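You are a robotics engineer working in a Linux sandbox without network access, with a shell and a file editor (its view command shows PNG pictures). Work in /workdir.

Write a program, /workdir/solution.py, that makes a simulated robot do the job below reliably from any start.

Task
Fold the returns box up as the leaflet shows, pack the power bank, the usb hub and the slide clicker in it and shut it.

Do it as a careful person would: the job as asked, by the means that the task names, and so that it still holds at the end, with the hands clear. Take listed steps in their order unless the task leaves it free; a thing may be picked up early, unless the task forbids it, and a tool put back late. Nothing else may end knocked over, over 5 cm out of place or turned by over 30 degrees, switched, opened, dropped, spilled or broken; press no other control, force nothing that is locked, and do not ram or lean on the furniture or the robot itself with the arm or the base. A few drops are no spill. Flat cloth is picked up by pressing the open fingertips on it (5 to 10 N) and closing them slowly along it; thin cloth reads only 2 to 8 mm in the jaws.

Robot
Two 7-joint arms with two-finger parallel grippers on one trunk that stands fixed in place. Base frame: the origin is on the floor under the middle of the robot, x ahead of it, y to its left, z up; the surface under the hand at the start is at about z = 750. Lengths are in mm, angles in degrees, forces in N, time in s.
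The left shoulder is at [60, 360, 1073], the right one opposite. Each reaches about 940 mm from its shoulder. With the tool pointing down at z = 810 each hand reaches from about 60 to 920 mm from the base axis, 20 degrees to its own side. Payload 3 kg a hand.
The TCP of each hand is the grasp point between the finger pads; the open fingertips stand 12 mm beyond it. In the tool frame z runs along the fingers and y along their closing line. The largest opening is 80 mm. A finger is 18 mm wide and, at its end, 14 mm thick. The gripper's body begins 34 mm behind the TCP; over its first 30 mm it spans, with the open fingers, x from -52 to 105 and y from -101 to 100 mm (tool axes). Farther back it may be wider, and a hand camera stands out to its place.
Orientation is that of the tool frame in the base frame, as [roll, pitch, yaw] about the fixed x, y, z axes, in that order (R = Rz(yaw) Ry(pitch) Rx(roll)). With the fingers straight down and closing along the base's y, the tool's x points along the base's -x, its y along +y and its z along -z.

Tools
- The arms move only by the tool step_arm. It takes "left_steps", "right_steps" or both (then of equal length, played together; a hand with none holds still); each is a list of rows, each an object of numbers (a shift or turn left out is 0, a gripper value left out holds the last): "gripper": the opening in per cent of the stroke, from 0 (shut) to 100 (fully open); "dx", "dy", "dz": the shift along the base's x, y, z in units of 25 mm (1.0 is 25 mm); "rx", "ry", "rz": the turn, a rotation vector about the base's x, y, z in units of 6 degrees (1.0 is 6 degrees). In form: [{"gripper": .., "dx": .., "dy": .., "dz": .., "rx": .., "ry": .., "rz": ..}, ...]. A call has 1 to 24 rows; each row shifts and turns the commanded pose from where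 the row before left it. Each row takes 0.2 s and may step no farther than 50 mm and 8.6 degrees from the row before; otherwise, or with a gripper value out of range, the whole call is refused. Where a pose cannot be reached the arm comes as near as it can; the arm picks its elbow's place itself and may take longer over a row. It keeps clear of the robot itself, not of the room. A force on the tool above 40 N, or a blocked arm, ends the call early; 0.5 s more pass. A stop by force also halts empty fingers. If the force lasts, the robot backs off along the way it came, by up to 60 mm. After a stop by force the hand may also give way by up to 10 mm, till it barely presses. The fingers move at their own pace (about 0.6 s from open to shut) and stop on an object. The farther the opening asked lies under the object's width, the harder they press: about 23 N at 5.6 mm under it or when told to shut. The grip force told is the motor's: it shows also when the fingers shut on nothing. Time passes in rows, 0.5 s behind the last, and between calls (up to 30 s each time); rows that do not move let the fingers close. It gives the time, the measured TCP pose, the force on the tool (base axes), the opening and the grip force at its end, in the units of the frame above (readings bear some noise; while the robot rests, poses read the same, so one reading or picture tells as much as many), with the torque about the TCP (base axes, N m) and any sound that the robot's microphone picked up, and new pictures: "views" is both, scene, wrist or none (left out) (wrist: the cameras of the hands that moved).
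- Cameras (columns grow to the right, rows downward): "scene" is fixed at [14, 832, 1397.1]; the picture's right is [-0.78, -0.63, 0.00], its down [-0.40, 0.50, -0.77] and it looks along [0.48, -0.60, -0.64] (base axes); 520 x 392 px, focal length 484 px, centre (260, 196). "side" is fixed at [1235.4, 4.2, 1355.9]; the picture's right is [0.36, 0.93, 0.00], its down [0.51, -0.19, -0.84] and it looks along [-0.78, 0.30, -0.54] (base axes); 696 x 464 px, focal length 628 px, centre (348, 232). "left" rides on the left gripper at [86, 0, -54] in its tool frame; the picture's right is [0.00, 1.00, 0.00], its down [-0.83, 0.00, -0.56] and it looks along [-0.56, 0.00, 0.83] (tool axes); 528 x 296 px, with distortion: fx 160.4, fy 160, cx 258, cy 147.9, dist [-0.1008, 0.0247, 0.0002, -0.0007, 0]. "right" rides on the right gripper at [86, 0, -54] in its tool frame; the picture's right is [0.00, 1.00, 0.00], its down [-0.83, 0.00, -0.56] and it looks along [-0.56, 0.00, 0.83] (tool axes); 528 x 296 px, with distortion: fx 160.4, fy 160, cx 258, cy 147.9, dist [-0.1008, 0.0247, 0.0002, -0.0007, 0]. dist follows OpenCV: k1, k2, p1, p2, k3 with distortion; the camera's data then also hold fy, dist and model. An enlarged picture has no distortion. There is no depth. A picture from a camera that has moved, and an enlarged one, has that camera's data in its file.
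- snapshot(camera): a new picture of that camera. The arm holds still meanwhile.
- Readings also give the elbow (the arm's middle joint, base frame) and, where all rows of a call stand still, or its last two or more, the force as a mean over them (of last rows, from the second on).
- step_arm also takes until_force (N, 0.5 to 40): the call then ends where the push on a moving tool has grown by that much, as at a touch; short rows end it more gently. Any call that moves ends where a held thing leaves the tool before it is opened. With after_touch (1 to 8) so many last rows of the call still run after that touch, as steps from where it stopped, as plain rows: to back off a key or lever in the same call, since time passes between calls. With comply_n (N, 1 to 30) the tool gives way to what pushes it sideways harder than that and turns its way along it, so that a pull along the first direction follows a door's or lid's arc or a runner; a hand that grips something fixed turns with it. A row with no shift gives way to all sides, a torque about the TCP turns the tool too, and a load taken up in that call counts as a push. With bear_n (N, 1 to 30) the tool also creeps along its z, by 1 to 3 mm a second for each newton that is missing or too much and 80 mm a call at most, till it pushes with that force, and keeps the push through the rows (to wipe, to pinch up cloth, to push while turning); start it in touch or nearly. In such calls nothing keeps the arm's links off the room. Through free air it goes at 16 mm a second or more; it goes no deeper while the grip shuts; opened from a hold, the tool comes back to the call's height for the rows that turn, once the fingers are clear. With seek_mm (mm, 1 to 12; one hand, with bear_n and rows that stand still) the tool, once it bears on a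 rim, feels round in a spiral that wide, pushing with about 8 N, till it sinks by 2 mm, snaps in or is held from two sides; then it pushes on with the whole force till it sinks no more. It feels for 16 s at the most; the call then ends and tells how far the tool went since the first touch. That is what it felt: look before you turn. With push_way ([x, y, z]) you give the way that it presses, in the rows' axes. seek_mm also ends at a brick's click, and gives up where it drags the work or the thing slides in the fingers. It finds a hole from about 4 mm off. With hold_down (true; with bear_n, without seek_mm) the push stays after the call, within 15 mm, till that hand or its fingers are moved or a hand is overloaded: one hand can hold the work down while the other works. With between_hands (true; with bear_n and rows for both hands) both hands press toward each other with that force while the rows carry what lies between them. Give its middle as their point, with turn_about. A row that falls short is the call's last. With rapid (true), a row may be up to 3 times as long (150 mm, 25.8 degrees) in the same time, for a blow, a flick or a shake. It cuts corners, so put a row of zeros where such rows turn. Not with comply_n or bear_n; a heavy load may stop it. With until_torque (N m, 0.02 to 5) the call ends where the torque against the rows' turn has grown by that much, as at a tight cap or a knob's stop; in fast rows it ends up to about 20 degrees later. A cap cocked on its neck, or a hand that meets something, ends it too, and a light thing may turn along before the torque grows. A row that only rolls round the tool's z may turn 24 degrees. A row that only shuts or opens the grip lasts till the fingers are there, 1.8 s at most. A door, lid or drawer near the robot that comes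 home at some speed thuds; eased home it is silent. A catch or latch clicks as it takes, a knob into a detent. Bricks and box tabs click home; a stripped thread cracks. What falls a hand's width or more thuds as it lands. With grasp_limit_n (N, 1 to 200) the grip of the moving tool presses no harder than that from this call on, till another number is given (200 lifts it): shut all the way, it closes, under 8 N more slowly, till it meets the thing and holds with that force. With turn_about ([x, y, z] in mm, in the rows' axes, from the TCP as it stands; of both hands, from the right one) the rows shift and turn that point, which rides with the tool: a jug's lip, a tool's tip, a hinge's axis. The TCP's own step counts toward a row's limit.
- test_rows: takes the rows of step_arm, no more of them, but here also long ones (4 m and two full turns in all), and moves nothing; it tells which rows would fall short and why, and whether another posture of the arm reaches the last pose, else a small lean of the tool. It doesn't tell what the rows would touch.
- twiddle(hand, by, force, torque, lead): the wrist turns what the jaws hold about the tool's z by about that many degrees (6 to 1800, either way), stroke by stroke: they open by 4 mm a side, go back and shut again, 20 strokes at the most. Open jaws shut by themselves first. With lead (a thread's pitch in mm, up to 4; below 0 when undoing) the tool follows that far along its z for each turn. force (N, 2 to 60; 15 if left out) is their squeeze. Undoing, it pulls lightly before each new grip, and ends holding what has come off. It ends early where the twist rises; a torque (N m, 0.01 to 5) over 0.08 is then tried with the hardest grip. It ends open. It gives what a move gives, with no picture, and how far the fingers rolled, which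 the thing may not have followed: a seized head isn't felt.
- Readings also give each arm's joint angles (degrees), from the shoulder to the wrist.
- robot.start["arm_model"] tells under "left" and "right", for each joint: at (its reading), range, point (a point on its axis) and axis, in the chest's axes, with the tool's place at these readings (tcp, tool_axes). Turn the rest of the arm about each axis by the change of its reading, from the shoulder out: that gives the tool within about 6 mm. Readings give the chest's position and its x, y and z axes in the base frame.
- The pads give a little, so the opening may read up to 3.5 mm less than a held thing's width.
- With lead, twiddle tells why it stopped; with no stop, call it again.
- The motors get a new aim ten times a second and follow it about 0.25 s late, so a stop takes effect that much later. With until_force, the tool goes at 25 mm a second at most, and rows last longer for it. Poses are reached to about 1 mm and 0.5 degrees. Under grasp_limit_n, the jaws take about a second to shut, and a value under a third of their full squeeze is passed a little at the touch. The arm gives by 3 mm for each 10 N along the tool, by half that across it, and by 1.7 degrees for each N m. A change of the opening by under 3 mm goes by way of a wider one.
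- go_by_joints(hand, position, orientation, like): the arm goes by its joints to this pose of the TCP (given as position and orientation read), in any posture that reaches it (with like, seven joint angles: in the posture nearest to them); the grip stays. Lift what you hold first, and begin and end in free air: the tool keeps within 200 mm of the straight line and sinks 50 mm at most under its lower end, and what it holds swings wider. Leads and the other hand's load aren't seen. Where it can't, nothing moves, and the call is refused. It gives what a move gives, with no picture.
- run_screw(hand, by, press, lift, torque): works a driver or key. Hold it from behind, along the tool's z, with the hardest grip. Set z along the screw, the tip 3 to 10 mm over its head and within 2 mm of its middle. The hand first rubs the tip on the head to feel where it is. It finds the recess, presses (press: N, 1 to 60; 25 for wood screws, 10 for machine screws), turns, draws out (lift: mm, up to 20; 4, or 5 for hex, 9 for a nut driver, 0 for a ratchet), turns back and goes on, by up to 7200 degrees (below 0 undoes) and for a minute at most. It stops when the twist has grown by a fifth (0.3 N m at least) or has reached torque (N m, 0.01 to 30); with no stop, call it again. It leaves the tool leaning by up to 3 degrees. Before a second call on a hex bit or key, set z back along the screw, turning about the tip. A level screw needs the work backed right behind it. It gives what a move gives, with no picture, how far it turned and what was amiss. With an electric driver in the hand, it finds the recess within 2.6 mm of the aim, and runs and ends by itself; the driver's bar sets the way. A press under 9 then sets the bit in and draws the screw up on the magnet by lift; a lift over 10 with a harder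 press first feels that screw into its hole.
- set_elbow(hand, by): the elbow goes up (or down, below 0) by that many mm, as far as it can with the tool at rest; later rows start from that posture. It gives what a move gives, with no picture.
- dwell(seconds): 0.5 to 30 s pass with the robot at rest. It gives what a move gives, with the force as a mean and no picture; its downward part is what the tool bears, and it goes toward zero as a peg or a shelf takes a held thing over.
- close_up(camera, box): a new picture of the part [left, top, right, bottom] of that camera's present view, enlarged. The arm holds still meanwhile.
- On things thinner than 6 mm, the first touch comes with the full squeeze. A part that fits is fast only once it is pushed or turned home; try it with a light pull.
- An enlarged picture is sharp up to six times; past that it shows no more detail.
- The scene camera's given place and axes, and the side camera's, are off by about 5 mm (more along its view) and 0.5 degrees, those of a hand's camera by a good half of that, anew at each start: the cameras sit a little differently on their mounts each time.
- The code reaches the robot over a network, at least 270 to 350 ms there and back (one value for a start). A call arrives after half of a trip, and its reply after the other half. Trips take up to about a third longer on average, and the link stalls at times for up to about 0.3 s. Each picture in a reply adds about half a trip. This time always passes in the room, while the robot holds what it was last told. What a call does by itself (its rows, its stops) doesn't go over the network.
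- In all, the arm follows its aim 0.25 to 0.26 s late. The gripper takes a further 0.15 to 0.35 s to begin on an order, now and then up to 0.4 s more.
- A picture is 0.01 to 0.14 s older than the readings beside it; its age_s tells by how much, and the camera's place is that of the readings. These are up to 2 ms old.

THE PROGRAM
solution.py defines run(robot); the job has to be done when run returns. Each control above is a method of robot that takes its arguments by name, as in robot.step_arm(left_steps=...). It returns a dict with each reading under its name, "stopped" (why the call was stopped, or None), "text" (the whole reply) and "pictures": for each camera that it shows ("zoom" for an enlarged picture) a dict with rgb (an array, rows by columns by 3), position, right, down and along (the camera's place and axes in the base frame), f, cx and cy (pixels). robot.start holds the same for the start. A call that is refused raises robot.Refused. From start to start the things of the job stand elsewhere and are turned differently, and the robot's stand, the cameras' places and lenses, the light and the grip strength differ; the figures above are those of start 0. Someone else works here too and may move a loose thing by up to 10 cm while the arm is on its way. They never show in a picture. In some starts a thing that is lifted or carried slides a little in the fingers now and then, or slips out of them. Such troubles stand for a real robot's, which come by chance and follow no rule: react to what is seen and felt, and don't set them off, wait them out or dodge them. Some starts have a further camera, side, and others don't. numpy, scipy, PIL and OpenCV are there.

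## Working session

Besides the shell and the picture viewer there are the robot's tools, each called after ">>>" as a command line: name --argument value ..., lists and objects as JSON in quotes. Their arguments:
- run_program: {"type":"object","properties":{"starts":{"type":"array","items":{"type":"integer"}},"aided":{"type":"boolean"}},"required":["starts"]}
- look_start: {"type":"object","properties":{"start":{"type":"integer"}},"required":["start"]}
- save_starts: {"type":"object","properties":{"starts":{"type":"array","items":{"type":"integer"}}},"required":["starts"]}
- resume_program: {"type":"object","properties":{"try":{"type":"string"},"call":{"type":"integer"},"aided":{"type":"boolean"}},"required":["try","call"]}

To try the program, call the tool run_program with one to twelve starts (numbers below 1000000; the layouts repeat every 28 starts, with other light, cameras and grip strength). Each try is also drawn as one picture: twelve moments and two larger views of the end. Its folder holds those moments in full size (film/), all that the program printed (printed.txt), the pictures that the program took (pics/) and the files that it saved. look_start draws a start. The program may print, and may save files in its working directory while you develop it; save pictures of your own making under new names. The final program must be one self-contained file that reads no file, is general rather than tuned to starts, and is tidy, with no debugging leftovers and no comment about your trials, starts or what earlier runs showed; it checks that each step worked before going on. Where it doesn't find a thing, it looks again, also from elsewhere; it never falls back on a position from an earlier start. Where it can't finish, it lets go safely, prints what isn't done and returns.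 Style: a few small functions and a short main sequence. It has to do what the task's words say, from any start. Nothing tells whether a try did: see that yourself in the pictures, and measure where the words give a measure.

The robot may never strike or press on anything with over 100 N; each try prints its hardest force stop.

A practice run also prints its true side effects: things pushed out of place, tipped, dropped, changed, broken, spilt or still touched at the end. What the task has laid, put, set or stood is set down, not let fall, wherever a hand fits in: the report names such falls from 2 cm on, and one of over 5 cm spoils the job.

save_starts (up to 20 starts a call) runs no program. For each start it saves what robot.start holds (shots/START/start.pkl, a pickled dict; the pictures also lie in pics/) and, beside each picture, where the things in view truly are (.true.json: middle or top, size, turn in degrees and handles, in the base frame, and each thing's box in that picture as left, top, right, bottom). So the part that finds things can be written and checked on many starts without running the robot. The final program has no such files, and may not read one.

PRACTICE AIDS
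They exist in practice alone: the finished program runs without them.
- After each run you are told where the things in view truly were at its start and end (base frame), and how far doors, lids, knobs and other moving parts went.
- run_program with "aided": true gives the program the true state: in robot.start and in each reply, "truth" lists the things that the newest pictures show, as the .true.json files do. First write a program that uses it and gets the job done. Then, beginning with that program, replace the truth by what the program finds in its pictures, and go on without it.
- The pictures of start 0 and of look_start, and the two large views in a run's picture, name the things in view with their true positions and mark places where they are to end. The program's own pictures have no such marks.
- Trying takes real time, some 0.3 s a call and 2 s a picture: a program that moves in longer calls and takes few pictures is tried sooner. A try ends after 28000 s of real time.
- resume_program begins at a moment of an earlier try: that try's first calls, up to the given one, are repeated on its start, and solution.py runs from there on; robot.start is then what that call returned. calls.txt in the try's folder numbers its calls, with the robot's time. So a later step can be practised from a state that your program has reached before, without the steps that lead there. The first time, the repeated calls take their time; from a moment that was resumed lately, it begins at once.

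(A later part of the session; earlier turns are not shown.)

View /workdir/v/ends_088.png

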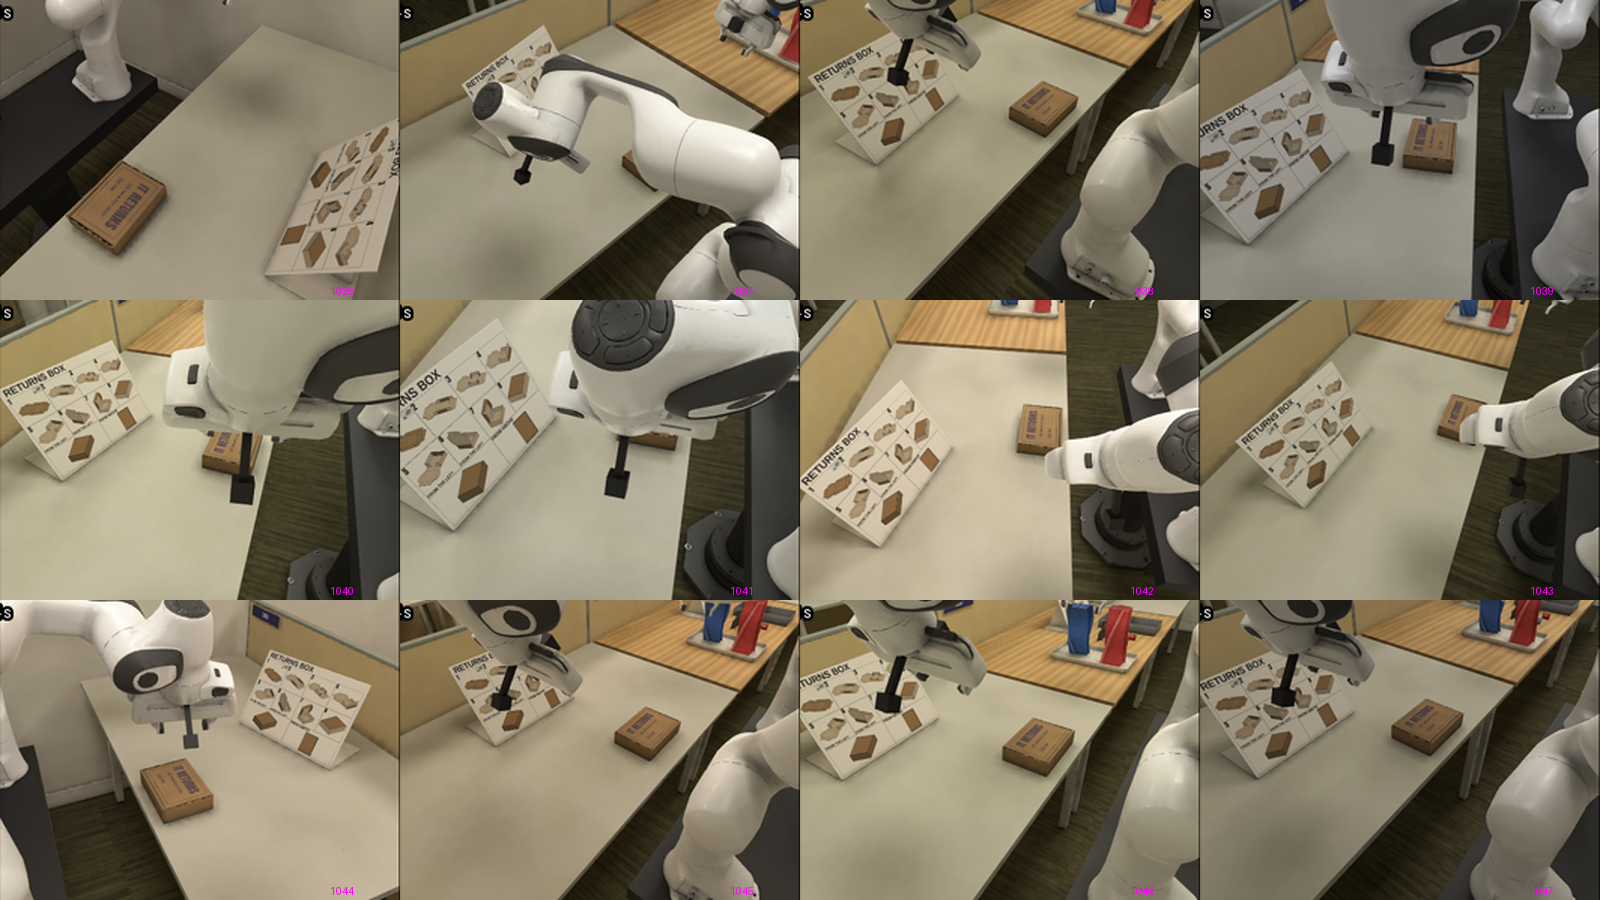

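View /workdir/runs/088_start1043/film.png

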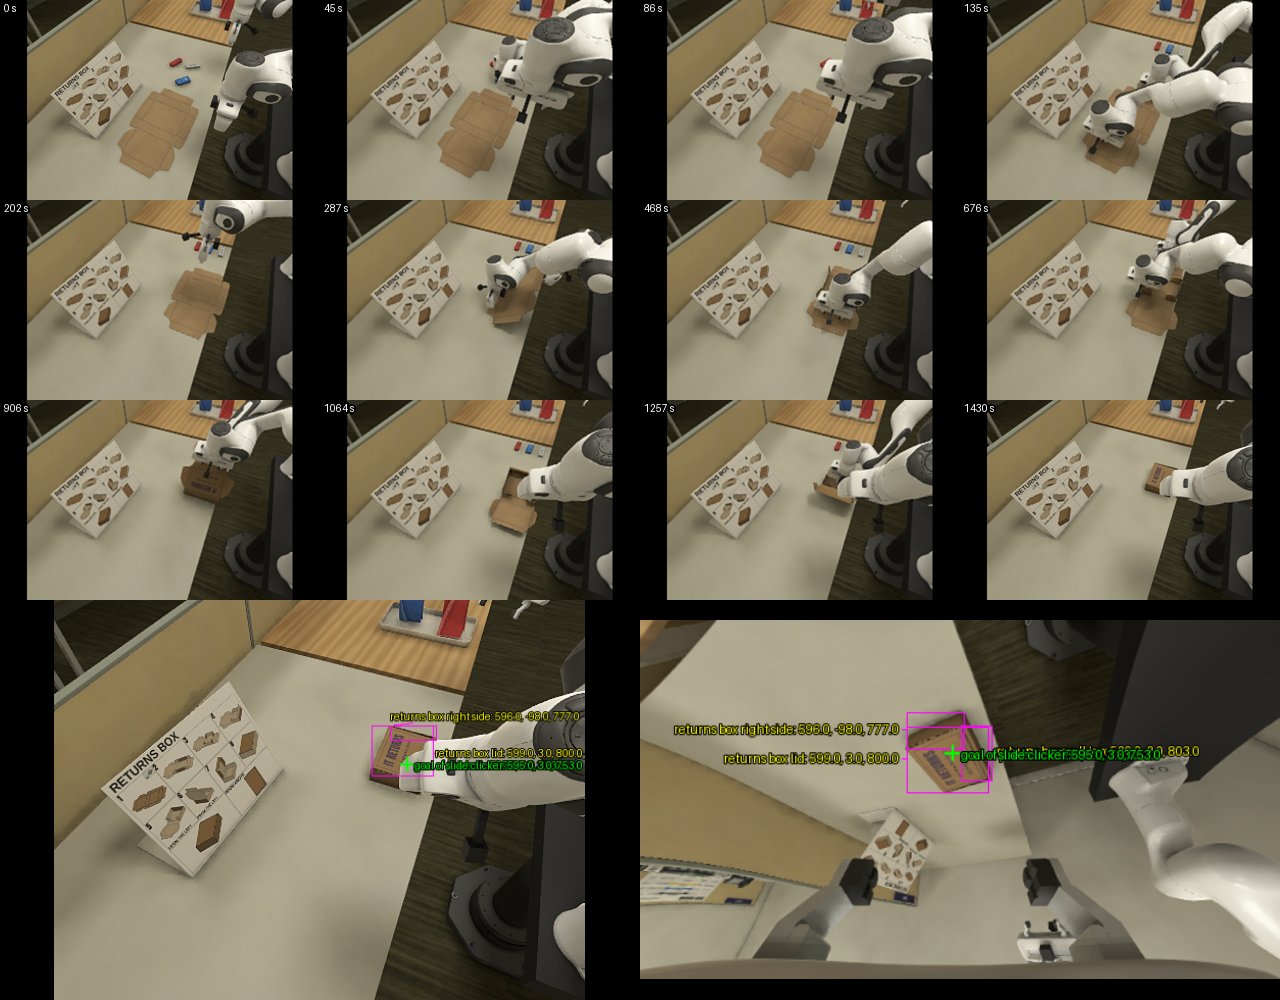

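>>> run_program --starts '[1076,1077,1078,1079,1080,1081,1082,1083,1084,1085,1086,1087]'

```text
start 1076: the program ran to its end; ended at 1346 s after 480 calls; force stops 0; side effects: none; picture: runs/089_start1076/film.png
truly, at the start (base frame, mm): returns box middle [679.0, 92.0, 751.0], turned -25.0 degrees; power bank middle [453.0, -178.0, 760.0], turned 38.0 degrees; returns box inside top [680.0, 93.0, 753.0], turned -25.0 degrees; usb hub middle [559.0, -164.0, 759.0], turned 69.0 degrees; slide clicker middle [711.0, -215.0, 760.0], turned 144.0 degrees; returns box left side middle [564.0, 145.0, 751.0], turned to 0.0 degrees (shut 90.0, open 0.0); returns box left front ear middle [521.0, 52.0, 751.0], turned to -0.0 degrees (shut 90.0, open 0.0); returns box left back ear middle [606.0, 237.0, 751.0], turned to 0.0 degrees (shut 90.0, open 0.0); returns box front wall middle [636.0, -1.0, 751.0], turned to -0.0 degrees (shut 90.0, open 0.0); returns box wall top middle [624.0, -27.0, 751.0], turned to -0.0 degrees (shut 90.0, open 0.0); returns box inner wall middle [613.0, -53.0, 751.0], turned to -0.0 degrees (shut 90.0, open 0.0); returns box back wall middle [722.0, 185.0, 751.0], turned to -0.0 degrees (shut 90.0, open 0.0); returns box left lid wing middle [658.0, 324.0, 751.0], turned to 0.0 degrees (shut 90.0, open 0.0); returns box right side middle [795.0, 39.0, 751.0], turned to 0.0 degrees (shut 90.0, open 0.0); returns box right front ear middle [752.0, -54.0, 751.0], turned to -0.0 degrees (shut 90.0, open 0.0); returns box lid middle [762.0, 273.0, 751.0], turned to 0.0 degrees (shut 90.0, open 0.0)
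truly, at the end (base frame, mm): returns box middle [490.0, 2.0, 751.0], turned -91.0 degrees; power bank middle [497.0, 66.0, 763.0], turned -91.0 degrees; returns box inside top [491.0, 2.0, 753.0], turned -91.0 degrees; usb hub middle [493.0, 6.0, 762.0], turned -1.0 degrees; slide clicker middle [494.0, -49.0, 763.0], turned 89.0 degrees; returns box right lid wing middle [489.0, -96.0, 782.0], turned to 87.9 degrees (shut 90.0, open 0.0); returns box right side middle [487.0, -99.0, 777.0], turned to 89.8 degrees (shut 90.0, open 0.0); returns box right front ear middle [414.0, -68.0, 777.0], turned to 89.6 degrees (shut 90.0, open 0.0); returns box right back ear middle [561.0, -73.0, 777.0], turned to 90.0 degrees (shut 90.0, open 0.0); returns box wall top middle [416.0, 4.0, 803.0], turned to 84.8 degrees (shut 90.0, open 0.0); returns box lid middle [494.0, 2.0, 801.0], turned to 90.5 degrees (shut 90.0, open 0.0); returns box lid flap middle [428.0, 4.0, 780.0], turned to 103.3 degrees (shut 90.0, open 0.0); returns box inner wall middle [420.0, 4.0, 778.0], turned to 94.3 degrees (shut 90.0, open 0.0); returns box front wall middle [413.0, 4.0, 777.0], turned to 89.5 degrees (shut 90.0, open 0.0)
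truly, parts that move: returns box left side turns from 90 (shut) to 0 (open) degrees: 0 at the start, 0 to 150.2 on the way, 89.8 at the end; returns box left front ear turns from 90 (shut) to 0 (open) degrees: -0 at the start, -42.7 to 151.9 on the way, 89.6 at the end; returns box left back ear turns from 90 (shut) to 0 (open) degrees: 0 at the start, -42.7 to 151.3 on the way, 90 at the end; returns box front wall turns from 90 (shut) to 0 (open) degrees: -0 at the start, -2.2 to 90.5 on the way, 89.5 at the end; returns box wall top turns from 90 (shut) to 0 (open) degrees: -0 at the start, -0.3 to 98.1 on the way, 84.8 at the end; returns box inner wall turns from 90 (shut) to 0 (open) degrees: -0 at the start, -0 to 109.4 on the way, 94.3 at the end; returns box back wall turns from 90 (shut) to 0 (open) degrees: -0 at the start, -0.5 to 44 on the way, 38.3 at the end; returns box left lid wing turns from 90 (shut) to 0 (open) degrees: 0 at the start, 0 to 98.7 on the way, 87.9 at the end
The box is folded up, packed and shut.

start 1077: the program ran to its end; ended at 1285 s after 453 calls; force stops 0; side effects: none; picture: runs/089_start1077/film.png
truly, at the start (base frame, mm): returns box middle [676.0, 99.0, 751.0], turned -15.0 degrees; power bank middle [585.0, -346.0, 760.0], turned 158.0 degrees; returns box inside top [676.0, 101.0, 753.0], turned -15.0 degrees; usb hub middle [566.0, -217.0, 759.0], turned -44.0 degrees; slide clicker middle [706.0, -378.0, 760.0], turned 62.0 degrees; returns box left side middle [552.0, 131.0, 751.0], turned to 0.0 degrees (shut 90.0, open 0.0); returns box left back ear middle [578.0, 229.0, 751.0], turned to 0.0 degrees (shut 90.0, open 0.0); returns box left front ear middle [527.0, 32.0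, 751.0], turned to -0.0 degrees (shut 90.0, open 0.0); returns box back wall middle [701.0, 198.0, 751.0], turned to -0.0 degrees (shut 90.0, open 0.0); returns box front wall middle [650.0, 0.0, 751.0], turned to -0.0 degrees (shut 90.0, open 0.0); returns box left lid wing middle [614.0, 324.0, 751.0], turned to 0.0 degrees (shut 90.0, open 0.0); returns box wall top middle [643.0, -28.0, 751.0], turned to -0.0 degrees (shut 90.0, open 0.0); returns box inner wall middle [636.0, -55.0, 751.0], turned to -0.0 degrees (shut 90.0, open 0.0); returns box lid middle [726.0, 292.0, 751.0], turned to 0.0 degrees (shut 90.0, open 0.0); returns box right side middle [799.0, 67.0, 751.0], turned to 0.0 degrees (shut 90.0, open 0.0); returns box right back ear middle [824.0, 166.0, 751.0], turned to 0.0 degrees (shut 90.0, open 0.0)
truly, at the end (base frame, mm): returns box middle [537.0, 1.0, 751.0], turned -90.0 degrees; power bank middle [540.0, 65.0, 763.0], turned 90.0 degrees; returns box inside top [539.0, 1.0, 753.0], turned -90.0 degrees; usb hub middle [540.0, 6.0, 762.0], turned 180.0 degrees; slide clicker middle [541.0, -52.0, 763.0], turned 90.0 degrees; returns box right lid wing middle [538.0, -97.0, 783.0], turned to 88.0 degrees (shut 90.0, open 0.0); returns box right side middle [537.0, -101.0, 777.0], turned to 89.9 degrees (shut 90.0, open 0.0); returns box right front ear middle [463.0, -71.0, 777.0], turned to 89.6 degrees (shut 90.0, open 0.0); returns box wall top middle [464.0, 1.0, 803.0], turned to 85.3 degrees (shut 90.0, open 0.0); returns box lid middle [542.0, 1.0, 802.0], turned to 89.9 degrees (shut 90.0, open 0.0); returns box right back ear middle [610.0, -72.0, 777.0], turned to 90.0 degrees (shut 90.0, open 0.0); returns box lid flap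 middle [475.0, 1.0, 781.0], turned to 103.3 degrees (shut 90.0, open 0.0); returns box inner wall middle [467.0, 1.0, 778.0], turned to 93.8 degrees (shut 90.0, open 0.0); returns box front wall middle [460.0, 1.0, 777.0], turned to 89.5 degrees (shut 90.0, open 0.0)
truly, parts that move: returns box left side turns from 90 (shut) to 0 (open) degrees: 0 at the start, 0 to 148.5 on the way, 89.7 at the end; returns box left back ear turns from 90 (shut) to 0 (open) degrees: 0 at the start, -36 to 151 on the way, 90 at the end; returns box left front ear turns from 90 (shut) to 0 (open) degrees: -0 at the start, -36.1 to 151.1 on the way, 89.6 at the end; returns box back wall turns from 90 (shut) to 0 (open) degrees: -0 at the start, -0.7 to 44.1 on the way, 38.8 at the end; returns box front wall turns from 90 (shut) to 0 (open) degrees: -0 at the start, -1.3 to 90.5 on the way, 89.5 at the end; returns box left lid wing turns from 90 (shut) to 0 (open) degrees: 0 at the start, 0 to 99.2 on the way, 87.9 at the end; returns box wall top turns from 90 (shut) to 0 (open) degrees: -0 at the start, -0.2 to 97.9 on the way, 85.3 at the end; returns box inner wall turns from 90 (shut) to 0 (open) degrees: -0 at the start, -0 to 110.8 on the way, 93.8 at the end
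The box is folded up, packed and shut.

start 1078: the program ran to its end; ended at 1315 s after 463 calls; force stops 0; side effects: none; picture: runs/089_start1078/film.png
truly, at the start (base frame, mm): returns box middle [505.0, 108.0, 751.0], turned 11.0 degrees; power bank middle [454.0, -147.0, 760.0], turned -142.0 degrees; returns box inside top [505.0, 110.0, 753.0], turned 11.0 degrees; usb hub middle [564.0, -146.0, 759.0], turned 77.0 degrees; slide clicker middle [574.0, -302.0, 760.0], turned -94.0 degrees; returns box back wall middle [485.0, 208.0, 751.0], turned to -0.0 degrees (shut 90.0, open 0.0); returns box right back ear middle [610.0, 233.0, 751.0], turned to 0.0 degrees (shut 90.0, open 0.0); returns box lid middle [466.0, 303.0, 751.0], turned to -0.0 degrees (shut 90.0, open 0.0); returns box right lid wing middle [580.0, 329.0, 751.0], turned to 0.0 degrees (shut 90.0, open 0.0); returns box right side middle [630.0, 133.0, 751.0], turned to 0.0 degrees (shut 90.0, open 0.0); returns box left back ear middle [361.0, 183.0, 751.0], turned to 0.0 degrees (shut 90.0, open 0.0); returns box lid flap middle [448.0, 394.0, 751.0], turned to 0.0 degrees (shut 90.0, open 0.0); returns box left lid wing middle [351.0, 284.0, 751.0], turned to 0.0 degrees (shut 90.0, open 0.0); returns box left side middle [381.0, 83.0, 751.0], turned to -0.0 degrees (shut 90.0, open 0.0); returns box front wall middle [525.0, 8.0, 751.0], turned to -0.0 degrees (shut 90.0, open 0.0); returns box right front ear middle [650.0, 33.0, 751.0], turned to -0.0 degrees (shut 90.0, open 0.0)
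truly, at the end (base frame, mm): returns box middle [488.0, 0.0, 751.0], turned -90.0 degrees; power bank middle [490.0, 63.0, 763.0], turned 90.0 degrees; returns box inside top [490.0, 0.0, 753.0], turned -90.0 degrees; usb hub middle [491.0, 5.0, 762.0], turned 0.0 degrees; slide clicker middle [491.0, -52.0, 763.0], turned -90.0 degrees; returns box right lid wing middle [491.0, -98.0, 781.0], turned to 87.9 degrees (shut 90.0, open 0.0); returns box right side middle [488.0, -101.0, 777.0], turned to 89.8 degrees (shut 90.0, open 0.0); returns box right front ear middle [415.0, -72.0, 777.0], turned to 89.6 degrees (shut 90.0, open 0.0); returns box right back ear middle [561.0, -73.0, 777.0], turned to 90.0 degrees (shut 90.0, open 0.0); returns box wall top middle [415.0, 0.0, 803.0], turned to 85.9 degrees (shut 90.0, open 0.0); returns box lid middle [494.0, 0.0, 801.0], turned to 92.2 degrees (shut 90.0, open 0.0); returns box lid flap middle [428.0, 0.0, 778.0], turned to 103.3 degrees (shut 90.0, open 0.0); returns box inner wall middle [418.0, 0.0, 778.0], turned to 93.2 degrees (shut 90.0, open 0.0); returns box front wall middle [411.0, 0.0, 777.0], turned to 89.5 degrees (shut 90.0, open 0.0)
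truly, parts that move: returns box back wall turns from 90 (shut) to 0 (open) degrees: -0 at the start, -1.2 to 43.8 on the way, 38.1 at the end; returns box right back ear turns from 90 (shut) to 0 (open) degrees: 0 at the start, -56.2 to 150.6 on the way, 90 at the end; returns box lid turns from 90 (shut) to 0 (open) degrees: -0 at the start, -0.1 to 92.2 on the way, 92.2 at the end; returns box right lid wing turns from 90 (shut) to 0 (open) degrees: 0 at the start, -0.1 to 101.4 on the way, 87.9 at the end; returns box right side turns from 90 (shut) to 0 (open) degrees: 0 at the start, 0 to 153.9 on the way, 89.8 at the end; returns box left back ear turns from 90 (shut) to 0 (open) degrees: 0 at the start, -48.8 to 151.4 on the way, 90 at the end; returns box lid flap turns from 90 (shut) to 0 (open) degrees: 0 at the start, 0 to 172 on the way, 103.3 at the end; returns box left lid wing turns from 90 (shut) to 0 (open) degrees: 0 at the start, 0 to 99.2 on the way, 88 at the end
The box is folded up, packed and shut.

start 1079: the program ran to its end; ended at 1334 s after 492 calls; force stops 0; side effects: none; picture: runs/089_start1079/film.png
truly, at the start (base frame, mm): returns box middle [533.0, 132.0, 751.0], turned 2.0 degrees; power bank middle [392.0, -56.0, 760.0], turned 47.0 degrees; returns box inside top [533.0, 134.0, 753.0], turned 2.0 degrees; usb hub middle [561.0, -175.0, 759.0], turned -104.0 degrees; slide clicker middle [703.0, -123.0, 760.0], turned -35.0 degrees; returns box inner wall middle [540.0, -27.0, 751.0], turned to -0.0 degrees (shut 90.0, open 0.0); returns box back wall middle [529.0, 234.0, 751.0], turned to -0.0 degrees (shut 90.0, open 0.0); returns box wall top middle [539.0, 1.0, 751.0], turned to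 -0.0 degrees (shut 90.0, open 0.0); returns box lid middle [526.0, 331.0, 751.0], turned to 0.0 degrees (shut 90.0, open 0.0); returns box right back ear middle [656.0, 239.0, 751.0], turned to 0.0 degrees (shut 90.0, open 0.0); leaflet middle [814.0, 188.0, 883.0], turned -95.0 degrees; returns box right lid wing middle [642.0, 339.0, 751.0], turned to 0.0 degrees (shut 90.0, open 0.0); returns box front wall middle [538.0, 30.0, 751.0], turned to -0.0 degrees (shut 90.0, open 0.0); returns box right side middle [661.0, 137.0, 751.0], turned to 0.0 degrees (shut 90.0, open 0.0); returns box right front ear middle [664.0, 35.0, 751.0], turned to -0.0 degrees (shut 90.0, open 0.0); returns box left back ear middle [403.0, 229.0, 751.0], turned to 0.0 degrees (shut 90.0, open 0.0)
truly, at the end (base frame, mm): returns box middle [438.0, 4.0, 751.0], turned -89.0 degrees; power bank middle [441.0, 65.0, 763.0], turned -88.0 degrees; returns box inside top [440.0, 4.0, 753.0], turned -89.0 degrees; usb hub middle [444.0, 7.0, 762.0], turned -179.0 degrees; slide clicker middle [444.0, -50.0, 763.0], turned -89.0 degrees; returns box right lid wing middle [443.0, -93.0, 780.0], turned to 87.9 degrees (shut 90.0, open 0.0); returns box right side middle [441.0, -97.0, 777.0], turned to 89.4 degrees (shut 90.0, open 0.0); returns box right front ear middle [367.0, -70.0, 777.0], turned to 89.6 degrees (shut 90.0, open 0.0); returns box right back ear middle [514.0, -67.0, 777.0], turned to 89.8 degrees (shut 90.0, open 0.0); returns box lid middle [443.0, 4.0, 800.0], turned to 91.7 degrees (shut 90.0, open 0.0); returns box wall top middle [365.0, 2.0, 803.0], turned to 85.0 degrees (shut 90.0, open 0.0); returns box lid flap middle [377.0, 3.0, 777.0], turned to 103.3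 degrees (shut 90.0, open 0.0); returns box inner wall middle [369.0, 3.0, 778.0], turned to 94.1 degrees (shut 90.0, open 0.0); returns box front wall middle [362.0, 2.0, 777.0], turned to 89.5 degrees (shut 90.0, open 0.0)
truly, parts that move: returns box inner wall turns from 90 (shut) to 0 (open) degrees: -0 at the start, -9.3 to 110.8 on the way, 94.1 at the end; returns box back wall turns from 90 (shut) to 0 (open) degrees: -0 at the start, -0.8 to 90.3 on the way, 90.3 at the end; returns box wall top turns from 90 (shut) to 0 (open) degrees: -0 at the start, -6.6 to 97.5 on the way, 85 at the end; returns box lid turns from 90 (shut) to 0 (open) degrees: 0 at the start, -0.1 to 91.7 on the way, 91.7 at the end; returns box right back ear turns from 90 (shut) to 0 (open) degrees: 0 at the start, -50.6 to 150.4 on the way, 89.8 at the end; returns box right lid wing turns from 90 (shut) to 0 (open) degrees: 0 at the start, -0.1 to 102.1 on the way, 87.9 at the end; returns box front wall turns from 90 (shut) to 0 (open) degrees: -0 at the start, -1.9 to 90.6 on the way, 89.5 at the end; returns box right side turns from 90 (shut) to 0 (open) degrees: 0 at the start, 0 to 152.3 on the way, 89.4 at the end
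The box is folded up, packed and shut.

start 1080: the program ran to its end; ended at 1311 s after 461 calls; force stops 0; side effects: none; picture: runs/089_start1080/film.png
truly, at the start (base frame, mm): returns box middle [601.0, 120.0, 751.0], turned 29.0 degrees; power bank middle [511.0, -138.0, 760.0], turned -105.0 degrees; returns box inside top [600.0, 122.0, 753.0], turned 29.0 degrees; usb hub middle [658.0, -147.0, 759.0], turned -93.0 degrees; slide clicker middle [753.0, -114.0, 760.0], turned -36.0 degrees; returns box back wall middle [551.0, 209.0, 751.0], turned to -0.0 degrees (shut 90.0, open 0.0); returns box right back ear middle [662.0, 271.0, 751.0], turned to 0.0 degrees (shut 90.0, open 0.0); returns box lid middle [504.0, 294.0, 751.0], turned to -0.0 degrees (shut 90.0, open 0.0); returns box right lid wing middle [604.0, 354.0, 751.0], turned to 0.0 degrees (shut 90.0, open 0.0); returns box right side middle [712.0, 182.0, 751.0], turned to 0.0 degrees (shut 90.0, open 0.0); returns box left back ear middle [440.0, 147.0, 751.0], turned to 0.0 degrees (shut 90.0, open 0.0); returns box left lid wing middle [400.0, 240.0, 751.0], turned to 0.0 degrees (shut 90.0, open 0.0); returns box lid flap middle [459.0, 375.0, 751.0], turned to 0.0 degrees (shut 90.0, open 0.0); returns box left side middle [490.0, 58.0, 751.0], turned to 0.0 degrees (shut 90.0, open 0.0); returns box front wall middle [651.0, 31.0, 751.0], turned to -0.0 degrees (shut 90.0, open 0.0); returns box right front ear middle [762.0, 92.0, 751.0], turned to -0.0 degrees (shut 90.0, open 0.0)
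truly, at the end (base frame, mm): returns box middle [539.0, 0.0, 751.0], turned -91.0 degrees; power bank middle [542.0, 66.0, 763.0], turned -91.0 degrees; returns box inside top [540.0, 0.0, 753.0], turned -91.0 degrees; usb hub middle [543.0, 5.0, 762.0], turned 178.0 degrees; slide clicker middle [538.0, -49.0, 763.0], turned -92.0 degrees; returns box right lid wing middle [538.0, -98.0, 784.0], turned to 87.9 degrees (shut 90.0, open 0.0); returns box right side middle [537.0, -102.0, 777.0], turned to 89.8 degrees (shut 90.0, open 0.0); returns box right front ear middle [464.0, -71.0, 777.0], turned to 89.6 degrees (shut 90.0, open 0.0); returns box wall top middle [465.0, 1.0, 803.0], turned to 88.2 degrees (shut 90.0, open 0.0); returns box lid middle [543.0, 0.0, 803.0], turned to 88.8 degrees (shut 90.0, open 0.0); returns box right back ear middle [610.0, -74.0, 777.0], turned to 90.0 degrees (shut 90.0, open 0.0); returns box lid flap middle [476.0, 1.0, 784.0], turned to 103.3 degrees (shut 90.0, open 0.0)
truly, parts that move: returns box back wall turns from 90 (shut) to 0 (open) degrees: -0 at the start, -0.7 to 90 on the way, 90 at the end; returns box right back ear turns from 90 (shut) to 0 (open) degrees: 0 at the start, -55.2 to 150.6 on the way, 90 at the end; returns box lid turns from 90 (shut) to 0 (open) degrees: -0 at the start, -0.1 to 88.8 on the way, 88.8 at the end; returns box right lid wing turns from 90 (shut) to 0 (open) degrees: 0 at the start, -0.1 to 102.7 on the way, 87.9 at the end; returns box right side turns from 90 (shut) to 0 (open) degrees: 0 at the start, 0 to 153.6 on the way, 89.8 at the end; returns box left back ear turns from 90 (shut) to 0 (open) degrees: 0 at the start, -44.7 to 150.8 on the way, 90 at the end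; returns box left lid wing turns from 90 (shut) to 0 (open) degrees: 0 at the start, -0.1 to 102.8 on the way, 87.9 at the end; returns box lid flap turns from 90 (shut) to 0 (open) degrees: 0 at the start, 0 to 172 on the way, 103.3 at the end
The box is folded up, packed and shut.

start 1081: the program ran to its end; ended at 1407 s after 503 calls; force stops 0; side effects: none; picture: runs/089_start1081/film.png
truly, at the start (base frame, mm): returns box middle [621.0, 165.0, 751.0], turned 25.0 degrees; power bank middle [887.0, -57.0, 760.0], turned -21.0 degrees; returns box inside top [620.0, 167.0, 753.0], turned 25.0 degrees; usb hub middle [468.0, -227.0, 759.0], turned -97.0 degrees; slide clicker middle [618.0, -130.0, 760.0], turned -143.0 degrees; returns box left back ear middle [463.0, 205.0, 751.0], turned to 0.0 degrees (shut 90.0, open 0.0); returns box back wall middle [578.0, 258.0, 751.0], turned to -0.0 degrees (shut 90.0, open 0.0); returns box left side middle [506.0, 112.0, 751.0], turned to 0.0 degrees (shut 90.0, open 0.0); returns box left lid wing middle [431.0, 301.0, 751.0], turned to 0.0 degrees (shut 90.0, open 0.0); returns box lid middle [538.0, 346.0, 751.0], turned to -0.0 degrees (shut 90.0, open 0.0); returns box left front ear middle [549.0, 19.0, 751.0], turned to -0.0 degrees (shut 90.0, open 0.0); returns box right back ear middle [694.0, 311.0, 751.0], turned to 0.0 degrees (shut 90.0, open 0.0); returns box front wall middle [664.0, 72.0, 751.0], turned to -0.0 degrees (shut 90.0, open 0.0); returns box lid flap middle [499.0, 430.0, 751.0], turned to -0.0 degrees (shut 90.0, open 0.0); returns box right lid wing middle [642.0, 398.0, 751.0], turned to 0.0 degrees (shut 90.0, open 0.0); returns box right side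 middle [737.0, 219.0, 751.0], turned to 0.0 degrees (shut 90.0, open 0.0)
truly, at the end (base frame, mm): returns box middle [534.0, -2.0, 751.0], turned -89.0 degrees; power bank middle [538.0, 66.0, 763.0], turned -90.0 degrees; returns box inside top [536.0, -2.0, 753.0], turned -89.0 degrees; usb hub middle [535.0, 5.0, 762.0], turned 180.0 degrees; slide clicker middle [534.0, -52.0, 763.0], turned 90.0 degrees; returns box right lid wing middle [536.0, -100.0, 783.0], turned to 87.8 degrees (shut 90.0, open 0.0); returns box right side middle [535.0, -104.0, 777.0], turned to 89.2 degrees (shut 90.0, open 0.0); returns box right front ear middle [461.0, -75.0, 777.0], turned to 89.6 degrees (shut 90.0, open 0.0); returns box wall top middle [460.0, -3.0, 803.0], turned to 84.1 degrees (shut 90.0, open 0.0); returns box lid middle [538.0, -2.0, 802.0], turned to 89.7 degrees (shut 90.0, open 0.0); returns box right back ear middle [608.0, -74.0, 777.0], turned to 90.0 degrees (shut 90.0, open 0.0); returns box lid flap middle [472.0, -2.0, 781.0], turned to 103.3 degrees (shut 90.0, open 0.0); returns box inner wall middle [464.0, -3.0, 778.0], turned to 95.1 degrees (shut 90.0, open 0.0); returns box front wall middle [457.0, -3.0, 777.0], turned to 89.5 degrees (shut 90.0, open 0.0)
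truly, parts that move: returns box left back ear turns from 90 (shut) to 0 (open) degrees: 0 at the start, -36.2 to 151.3 on the way, 90 at the end; returns box back wall turns from 90 (shut) to 0 (open) degrees: -0 at the start, -1.3 to 43.9 on the way, 38.1 at the end; returns box left side turns from 90 (shut) to 0 (open) degrees: 0 at the start, 0 to 148.6 on the way, 89.6 at the end; returns box left lid wing turns from 90 (shut) to 0 (open) degrees: 0 at the start, -0.4 to 101 on the way, 87.9 at the end; returns box lid turns from 90 (shut) to 0 (open) degrees: -0 at the start, -0.1 to 89.7 on the way, 89.7 at the end; returns box left front ear turns from 90 (shut) to 0 (open) degrees: -0 at the start, -36.3 to 151.4 on the way, 89.6 at the end; returns box right back ear turns from 90 (shut) to 0 (open) degrees: 0 at the start, -31.6 to 150.4 on the way, 90 at the end; returns box front wall turns from 90 (shut) to 0 (open) degrees: -0 at the start, -3.8 to 90.5 on the way, 89.5 at the end
The box is folded up, packed and shut.

start 1082: the program ran to its end; ended at 1470 s after 562 calls; force stops 1, the hardest at 40 N; side effects: none; picture: runs/089_start1082/film.png
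truly, at the start (base frame, mm): returns box middle [527.0, 183.0, 751.0], turned 20.0 degrees; power bank middle [440.0, -291.0, 760.0], turned 142.0 degrees; returns box inside top [526.0, 184.0, 753.0], turned 20.0 degrees; usb hub middle [376.0, 1.0, 759.0], turned -59.0 degrees; slide clicker middle [622.0, -92.0, 760.0], turned 89.0 degrees; returns box left side middle [407.0, 140.0, 751.0], turned to 0.0 degrees (shut 90.0, open 0.0); returns box back wall middle [492.0, 279.0, 751.0], turned to -0.0 degrees (shut 90.0, open 0.0); returns box front wall middle [561.0, 86.0, 751.0], turned to -0.0 degrees (shut 90.0, open 0.0); returns box left back ear middle [373.0, 236.0, 751.0], turned to 0.0 degrees (shut 90.0, open 0.0); returns box wall top middle [571.0, 59.0, 751.0], turned to -0.0 degrees (shut 90.0, open 0.0); returns box left front ear middle [442.0, 43.0, 751.0], turned to -0.0 degrees (shut 90.0, open 0.0); returns box inner wall middle [581.0, 33.0, 751.0], turned to -0.0 degrees (shut 90.0, open 0.0); returns box right side middle [646.0, 226.0, 751.0], turned to 0.0 degrees (shut 90.0, open 0.0); returns box right back ear middle [612.0, 321.0, 751.0], turned to 0.0 degrees (shut 90.0, open 0.0); returns box right front ear middle [681.0, 129.0, 751.0], turned to -0.0 degrees (shut 90.0, open 0.0); returns box lid middle [459.0, 370.0, 751.0], turned to 0.0 degrees (shut 90.0, open 0.0)
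truly, at the end (base frame, mm): returns box middle [442.0, 1.0, 751.0], turned -89.0 degrees; power bank middle [445.0, 66.0, 763.0], turned 91.0 degrees; returns box inside top [444.0, 1.0, 753.0], turned -89.0 degrees; usb hub middle [445.0, 6.0, 762.0], turned -179.0 degrees; slide clicker middle [448.0, -52.0, 763.0], turned 91.0 degrees; returns box right lid wing middle [446.0, -97.0, 782.0], turned to 87.9 degrees (shut 90.0, open 0.0); returns box right side middle [444.0, -101.0, 777.0], turned to 89.3 degrees (shut 90.0, open 0.0); returns box right front ear middle [370.0, -73.0, 777.0], turned to 89.6 degrees (shut 90.0, open 0.0); returns box right back ear middle [517.0, -71.0, 777.0], turned to 90.0 degrees (shut 90.0, open 0.0); returns box lid middle [447.0, 1.0, 801.0], turned to 90.4 degrees (shut 90.0, open 0.0); returns box wall top middle [369.0, -1.0, 803.0], turned to 84.0 degrees (shut 90.0, open 0.0); returns box lid flap middle [381.0, 0.0, 780.0], turned to 103.3 degrees (shut 90.0, open 0.0); returns box inner wall middle [373.0, 0.0, 778.0], turned to 95.1 degrees (shut 90.0, open 0.0); returns box front wall middle [366.0, -1.0, 777.0], turned to 89.5 degrees (shut 90.0, open 0.0); returns box back wall middle [519.0, 3.0, 777.0], turned to 90.5 degrees (shut 90.0, open 0.0)
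truly, parts that move: returns box left side turns from 90 (shut) to 0 (open) degrees: 0 at the start, 0 to 152.7 on the way, 89.8 at the end; returns box back wall turns from 90 (shut) to 0 (open) degrees: -0 at the start, -1.2 to 90.5 on the way, 90.5 at the end; returns box front wall turns from 90 (shut) to 0 (open) degrees: -0 at the start, -1.3 to 90.5 on the way, 89.5 at the end; returns box left back ear turns from 90 (shut) to 0 (open) degrees: 0 at the start, -52.1 to 150.9 on the way, 90 at the end; returns box wall top turns from 90 (shut) to 0 (open) degrees: -0 at the start, -7 to 97.5 on the way, 84 at the end; returns box left front ear turns from 90 (shut) to 0 (open) degrees: -0 at the start, -52.1 to 151.4 on the way, 89.6 at the end; returns box inner wall turns from 90 (shut) to 0 (open) degrees: -0 at the start, -10 to 109.7 on the way, 95.1 at the end; returns box right side turns from 90 (shut) to 0 (open) degrees: 0 at the start, 0 to 147.7 on the way, 89.3 at the end
slide_blank: stopped in row 4 (left hand): the force on the tool passed its limit at 40 N (the readings are from after the stop); the commanded pose is now the measured one
fold_flap: stopped in row 2 (right hand): the arm was blocked (hand on something outside); the commanded pose is now the measured one
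fold_flap: stopped in row 14 (right hand): the arm was blocked (hand on something outside); the commanded pose is now the measured one
carry: stopped in row 7 (right hand): the held thing left the tool; the commanded pose is now the measured one
carry: stopped in row 8 (right hand): the held thing left the tool; the commanded pose is now the measured one
The box is folded up, packed and shut.

start 1083: the program ran to its end; ended at 1263 s after 465 calls; force stops 0; side effects: none; picture: runs/089_start1083/film.png
truly, at the start (base frame, mm): returns box middle [464.0, 112.0, 751.0], turned 10.0 degrees; power bank middle [456.0, -196.0, 760.0], turned 117.0 degrees; returns box inside top [463.0, 114.0, 753.0], turned 10.0 degrees; usb hub middle [760.0, -119.0, 759.0], turned 177.0 degrees; slide clicker middle [549.0, -81.0, 760.0], turned -79.0 degrees; returns box back wall middle [445.0, 213.0, 751.0], turned to 0.0 degrees (shut 90.0, open 0.0); returns box right back ear middle [570.0, 235.0, 751.0], turned to 0.0 degrees (shut 90.0, open 0.0); returns box inner wall middle [493.0, -45.0, 751.0], turned to 0.0 degrees (shut 90.0, open 0.0); returns box right side middle [589.0, 135.0, 751.0], turned to 0.0 degrees (shut 90.0, open 0.0); returns box lid middle [428.0, 308.0, 751.0], turned to 0.0 degrees (shut 90.0, open 0.0); returns box wall top middle [487.0, -17.0, 751.0], turned to 0.0 degrees (shut 90.0, open 0.0); returns box right lid wing middle [542.0, 332.0, 751.0], turned to 0.0 degrees (shut 90.0, open 0.0); returns box left back ear middle [321.0, 190.0, 751.0], turned to 0.0 degrees (shut 90.0, open 0.0); returns box front wall middle [482.0, 12.0, 751.0], turned to -0.0 degrees (shut 90.0, open 0.0); returns box left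 side middle [339.0, 89.0, 751.0], turned to -0.0 degrees (shut 90.0, open 0.0); returns box right front ear middle [607.0, 34.0, 751.0], turned to -0.0 degrees (shut 90.0, open 0.0)
truly, at the end (base frame, mm): returns box middle [438.0, 0.0, 751.0], turned -90.0 degrees; power bank middle [440.0, 69.0, 763.0], turned 89.0 degrees; returns box inside top [439.0, 0.0, 753.0], turned -90.0 degrees; usb hub middle [439.0, 7.0, 762.0], turned 179.0 degrees; slide clicker middle [440.0, -51.0, 763.0], turned -90.0 degrees; returns box right lid wing middle [440.0, -97.0, 783.0], turned to 87.9 degrees (shut 90.0, open 0.0); returns box right side middle [438.0, -101.0, 777.0], turned to 89.5 degrees (shut 90.0, open 0.0); returns box right back ear middle [511.0, -72.0, 777.0], turned to 90.0 degrees (shut 90.0, open 0.0); returns box right front ear middle [365.0, -73.0, 777.0], turned to 89.6 degrees (shut 90.0, open 0.0); returns box lid middle [442.0, 0.0, 802.0], turned to 89.9 degrees (shut 90.0, open 0.0); returns box wall top middle [364.0, 0.0, 803.0], turned to 84.1 degrees (shut 90.0, open 0.0); returns box lid flap middle [376.0, 0.0, 781.0], turned to 103.3 degrees (shut 90.0, open 0.0); returns box inner wall middle [368.0, 0.0, 778.0], turned to 95.1 degrees (shut 90.0, open 0.0); returns box back wall middle [514.0, 1.0, 777.0], turned to 90.5 degrees (shut 90.0, open 0.0); returns box front wall middle [361.0, 0.0, 777.0], turned to 89.5 degrees (shut 90.0, open 0.0)
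truly, parts that move: returns box back wall turns from 90 (shut) to 0 (open) degrees: 0 at the start, -0.7 to 90.5 on the way, 90.5 at the end; returns box right back ear turns from 90 (shut) to 0 (open) degrees: 0 at the start, -41.2 to 151 on the way, 90 at the end; returns box inner wall turns from 90 (shut) to 0 (open) degrees: 0 at the start, 0 to 110.2 on the way, 95.1 at the end; returns box right side turns from 90 (shut) to 0 (open) degrees: 0 at the start, 0 to 149.8 on the way, 89.5 at the end; returns box lid turns from 90 (shut) to 0 (open) degrees: 0 at the start, -0.1 to 89.9 on the way, 89.9 at the end; returns box wall top turns from 90 (shut) to 0 (open) degrees: 0 at the start, -0.2 to 97.3 on the way, 84.1 at the end; returns box right lid wing turns from 90 (shut) to 0 (open) degrees: 0 at the start, -0.1 to 98.4 on the way, 87.9 at the end; returns box left back ear turns from 90 (shut) to 0 (open) degrees: 0 at the start, -45.5 to 151.1 on the way, 90 at the end
The box is folded up, packed and shut.

start 1084: the program ran to its end; ended at 1301 s after 477 calls; force stops 0; side effects: none; picture: runs/089_start1084/film.png
truly, at the start (base frame, mm): returns box middle [553.0, 96.0, 751.0], turned -22.0 degrees; power bank middle [474.0, -156.0, 760.0], turned -2.0 degrees; returns box inside top [553.0, 98.0, 753.0], turned -22.0 degrees; usb hub middle [615.0, -150.0, 759.0], turned 37.0 degrees; slide clicker middle [639.0, -270.0, 760.0], turned 14.0 degrees; returns box lid middle [628.0, 281.0, 751.0], turned to 0.0 degrees (shut 90.0, open 0.0); returns box back wall middle [591.0, 191.0, 751.0], turned to -0.0 degrees (shut 90.0, open 0.0); returns box right lid wing middle [737.0, 240.0, 751.0], turned to 0.0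 degrees (shut 90.0, open 0.0); returns box right back ear middle [709.0, 143.0, 751.0], turned to 0.0 degrees (shut 90.0, open 0.0); returns box lid flap middle [663.0, 366.0, 751.0], turned to 0.0 degrees (shut 90.0, open 0.0); returns box left lid wing middle [522.0, 328.0, 751.0], turned to 0.0 degrees (shut 90.0, open 0.0); returns box left back ear middle [474.0, 239.0, 751.0], turned to 0.0 degrees (shut 90.0, open 0.0); leaflet middle [923.0, 207.0, 883.0], turned -105.0 degrees; returns box right side middle [670.0, 48.0, 751.0], turned to 0.0 degrees (shut 90.0, open 0.0); returns box inner wall middle [492.0, -51.0, 751.0], turned to -0.0 degrees (shut 90.0, open 0.0); returns box wall top middle [503.0, -25.0, 751.0], turned to -0.0 degrees (shut 90.0, open 0.0)
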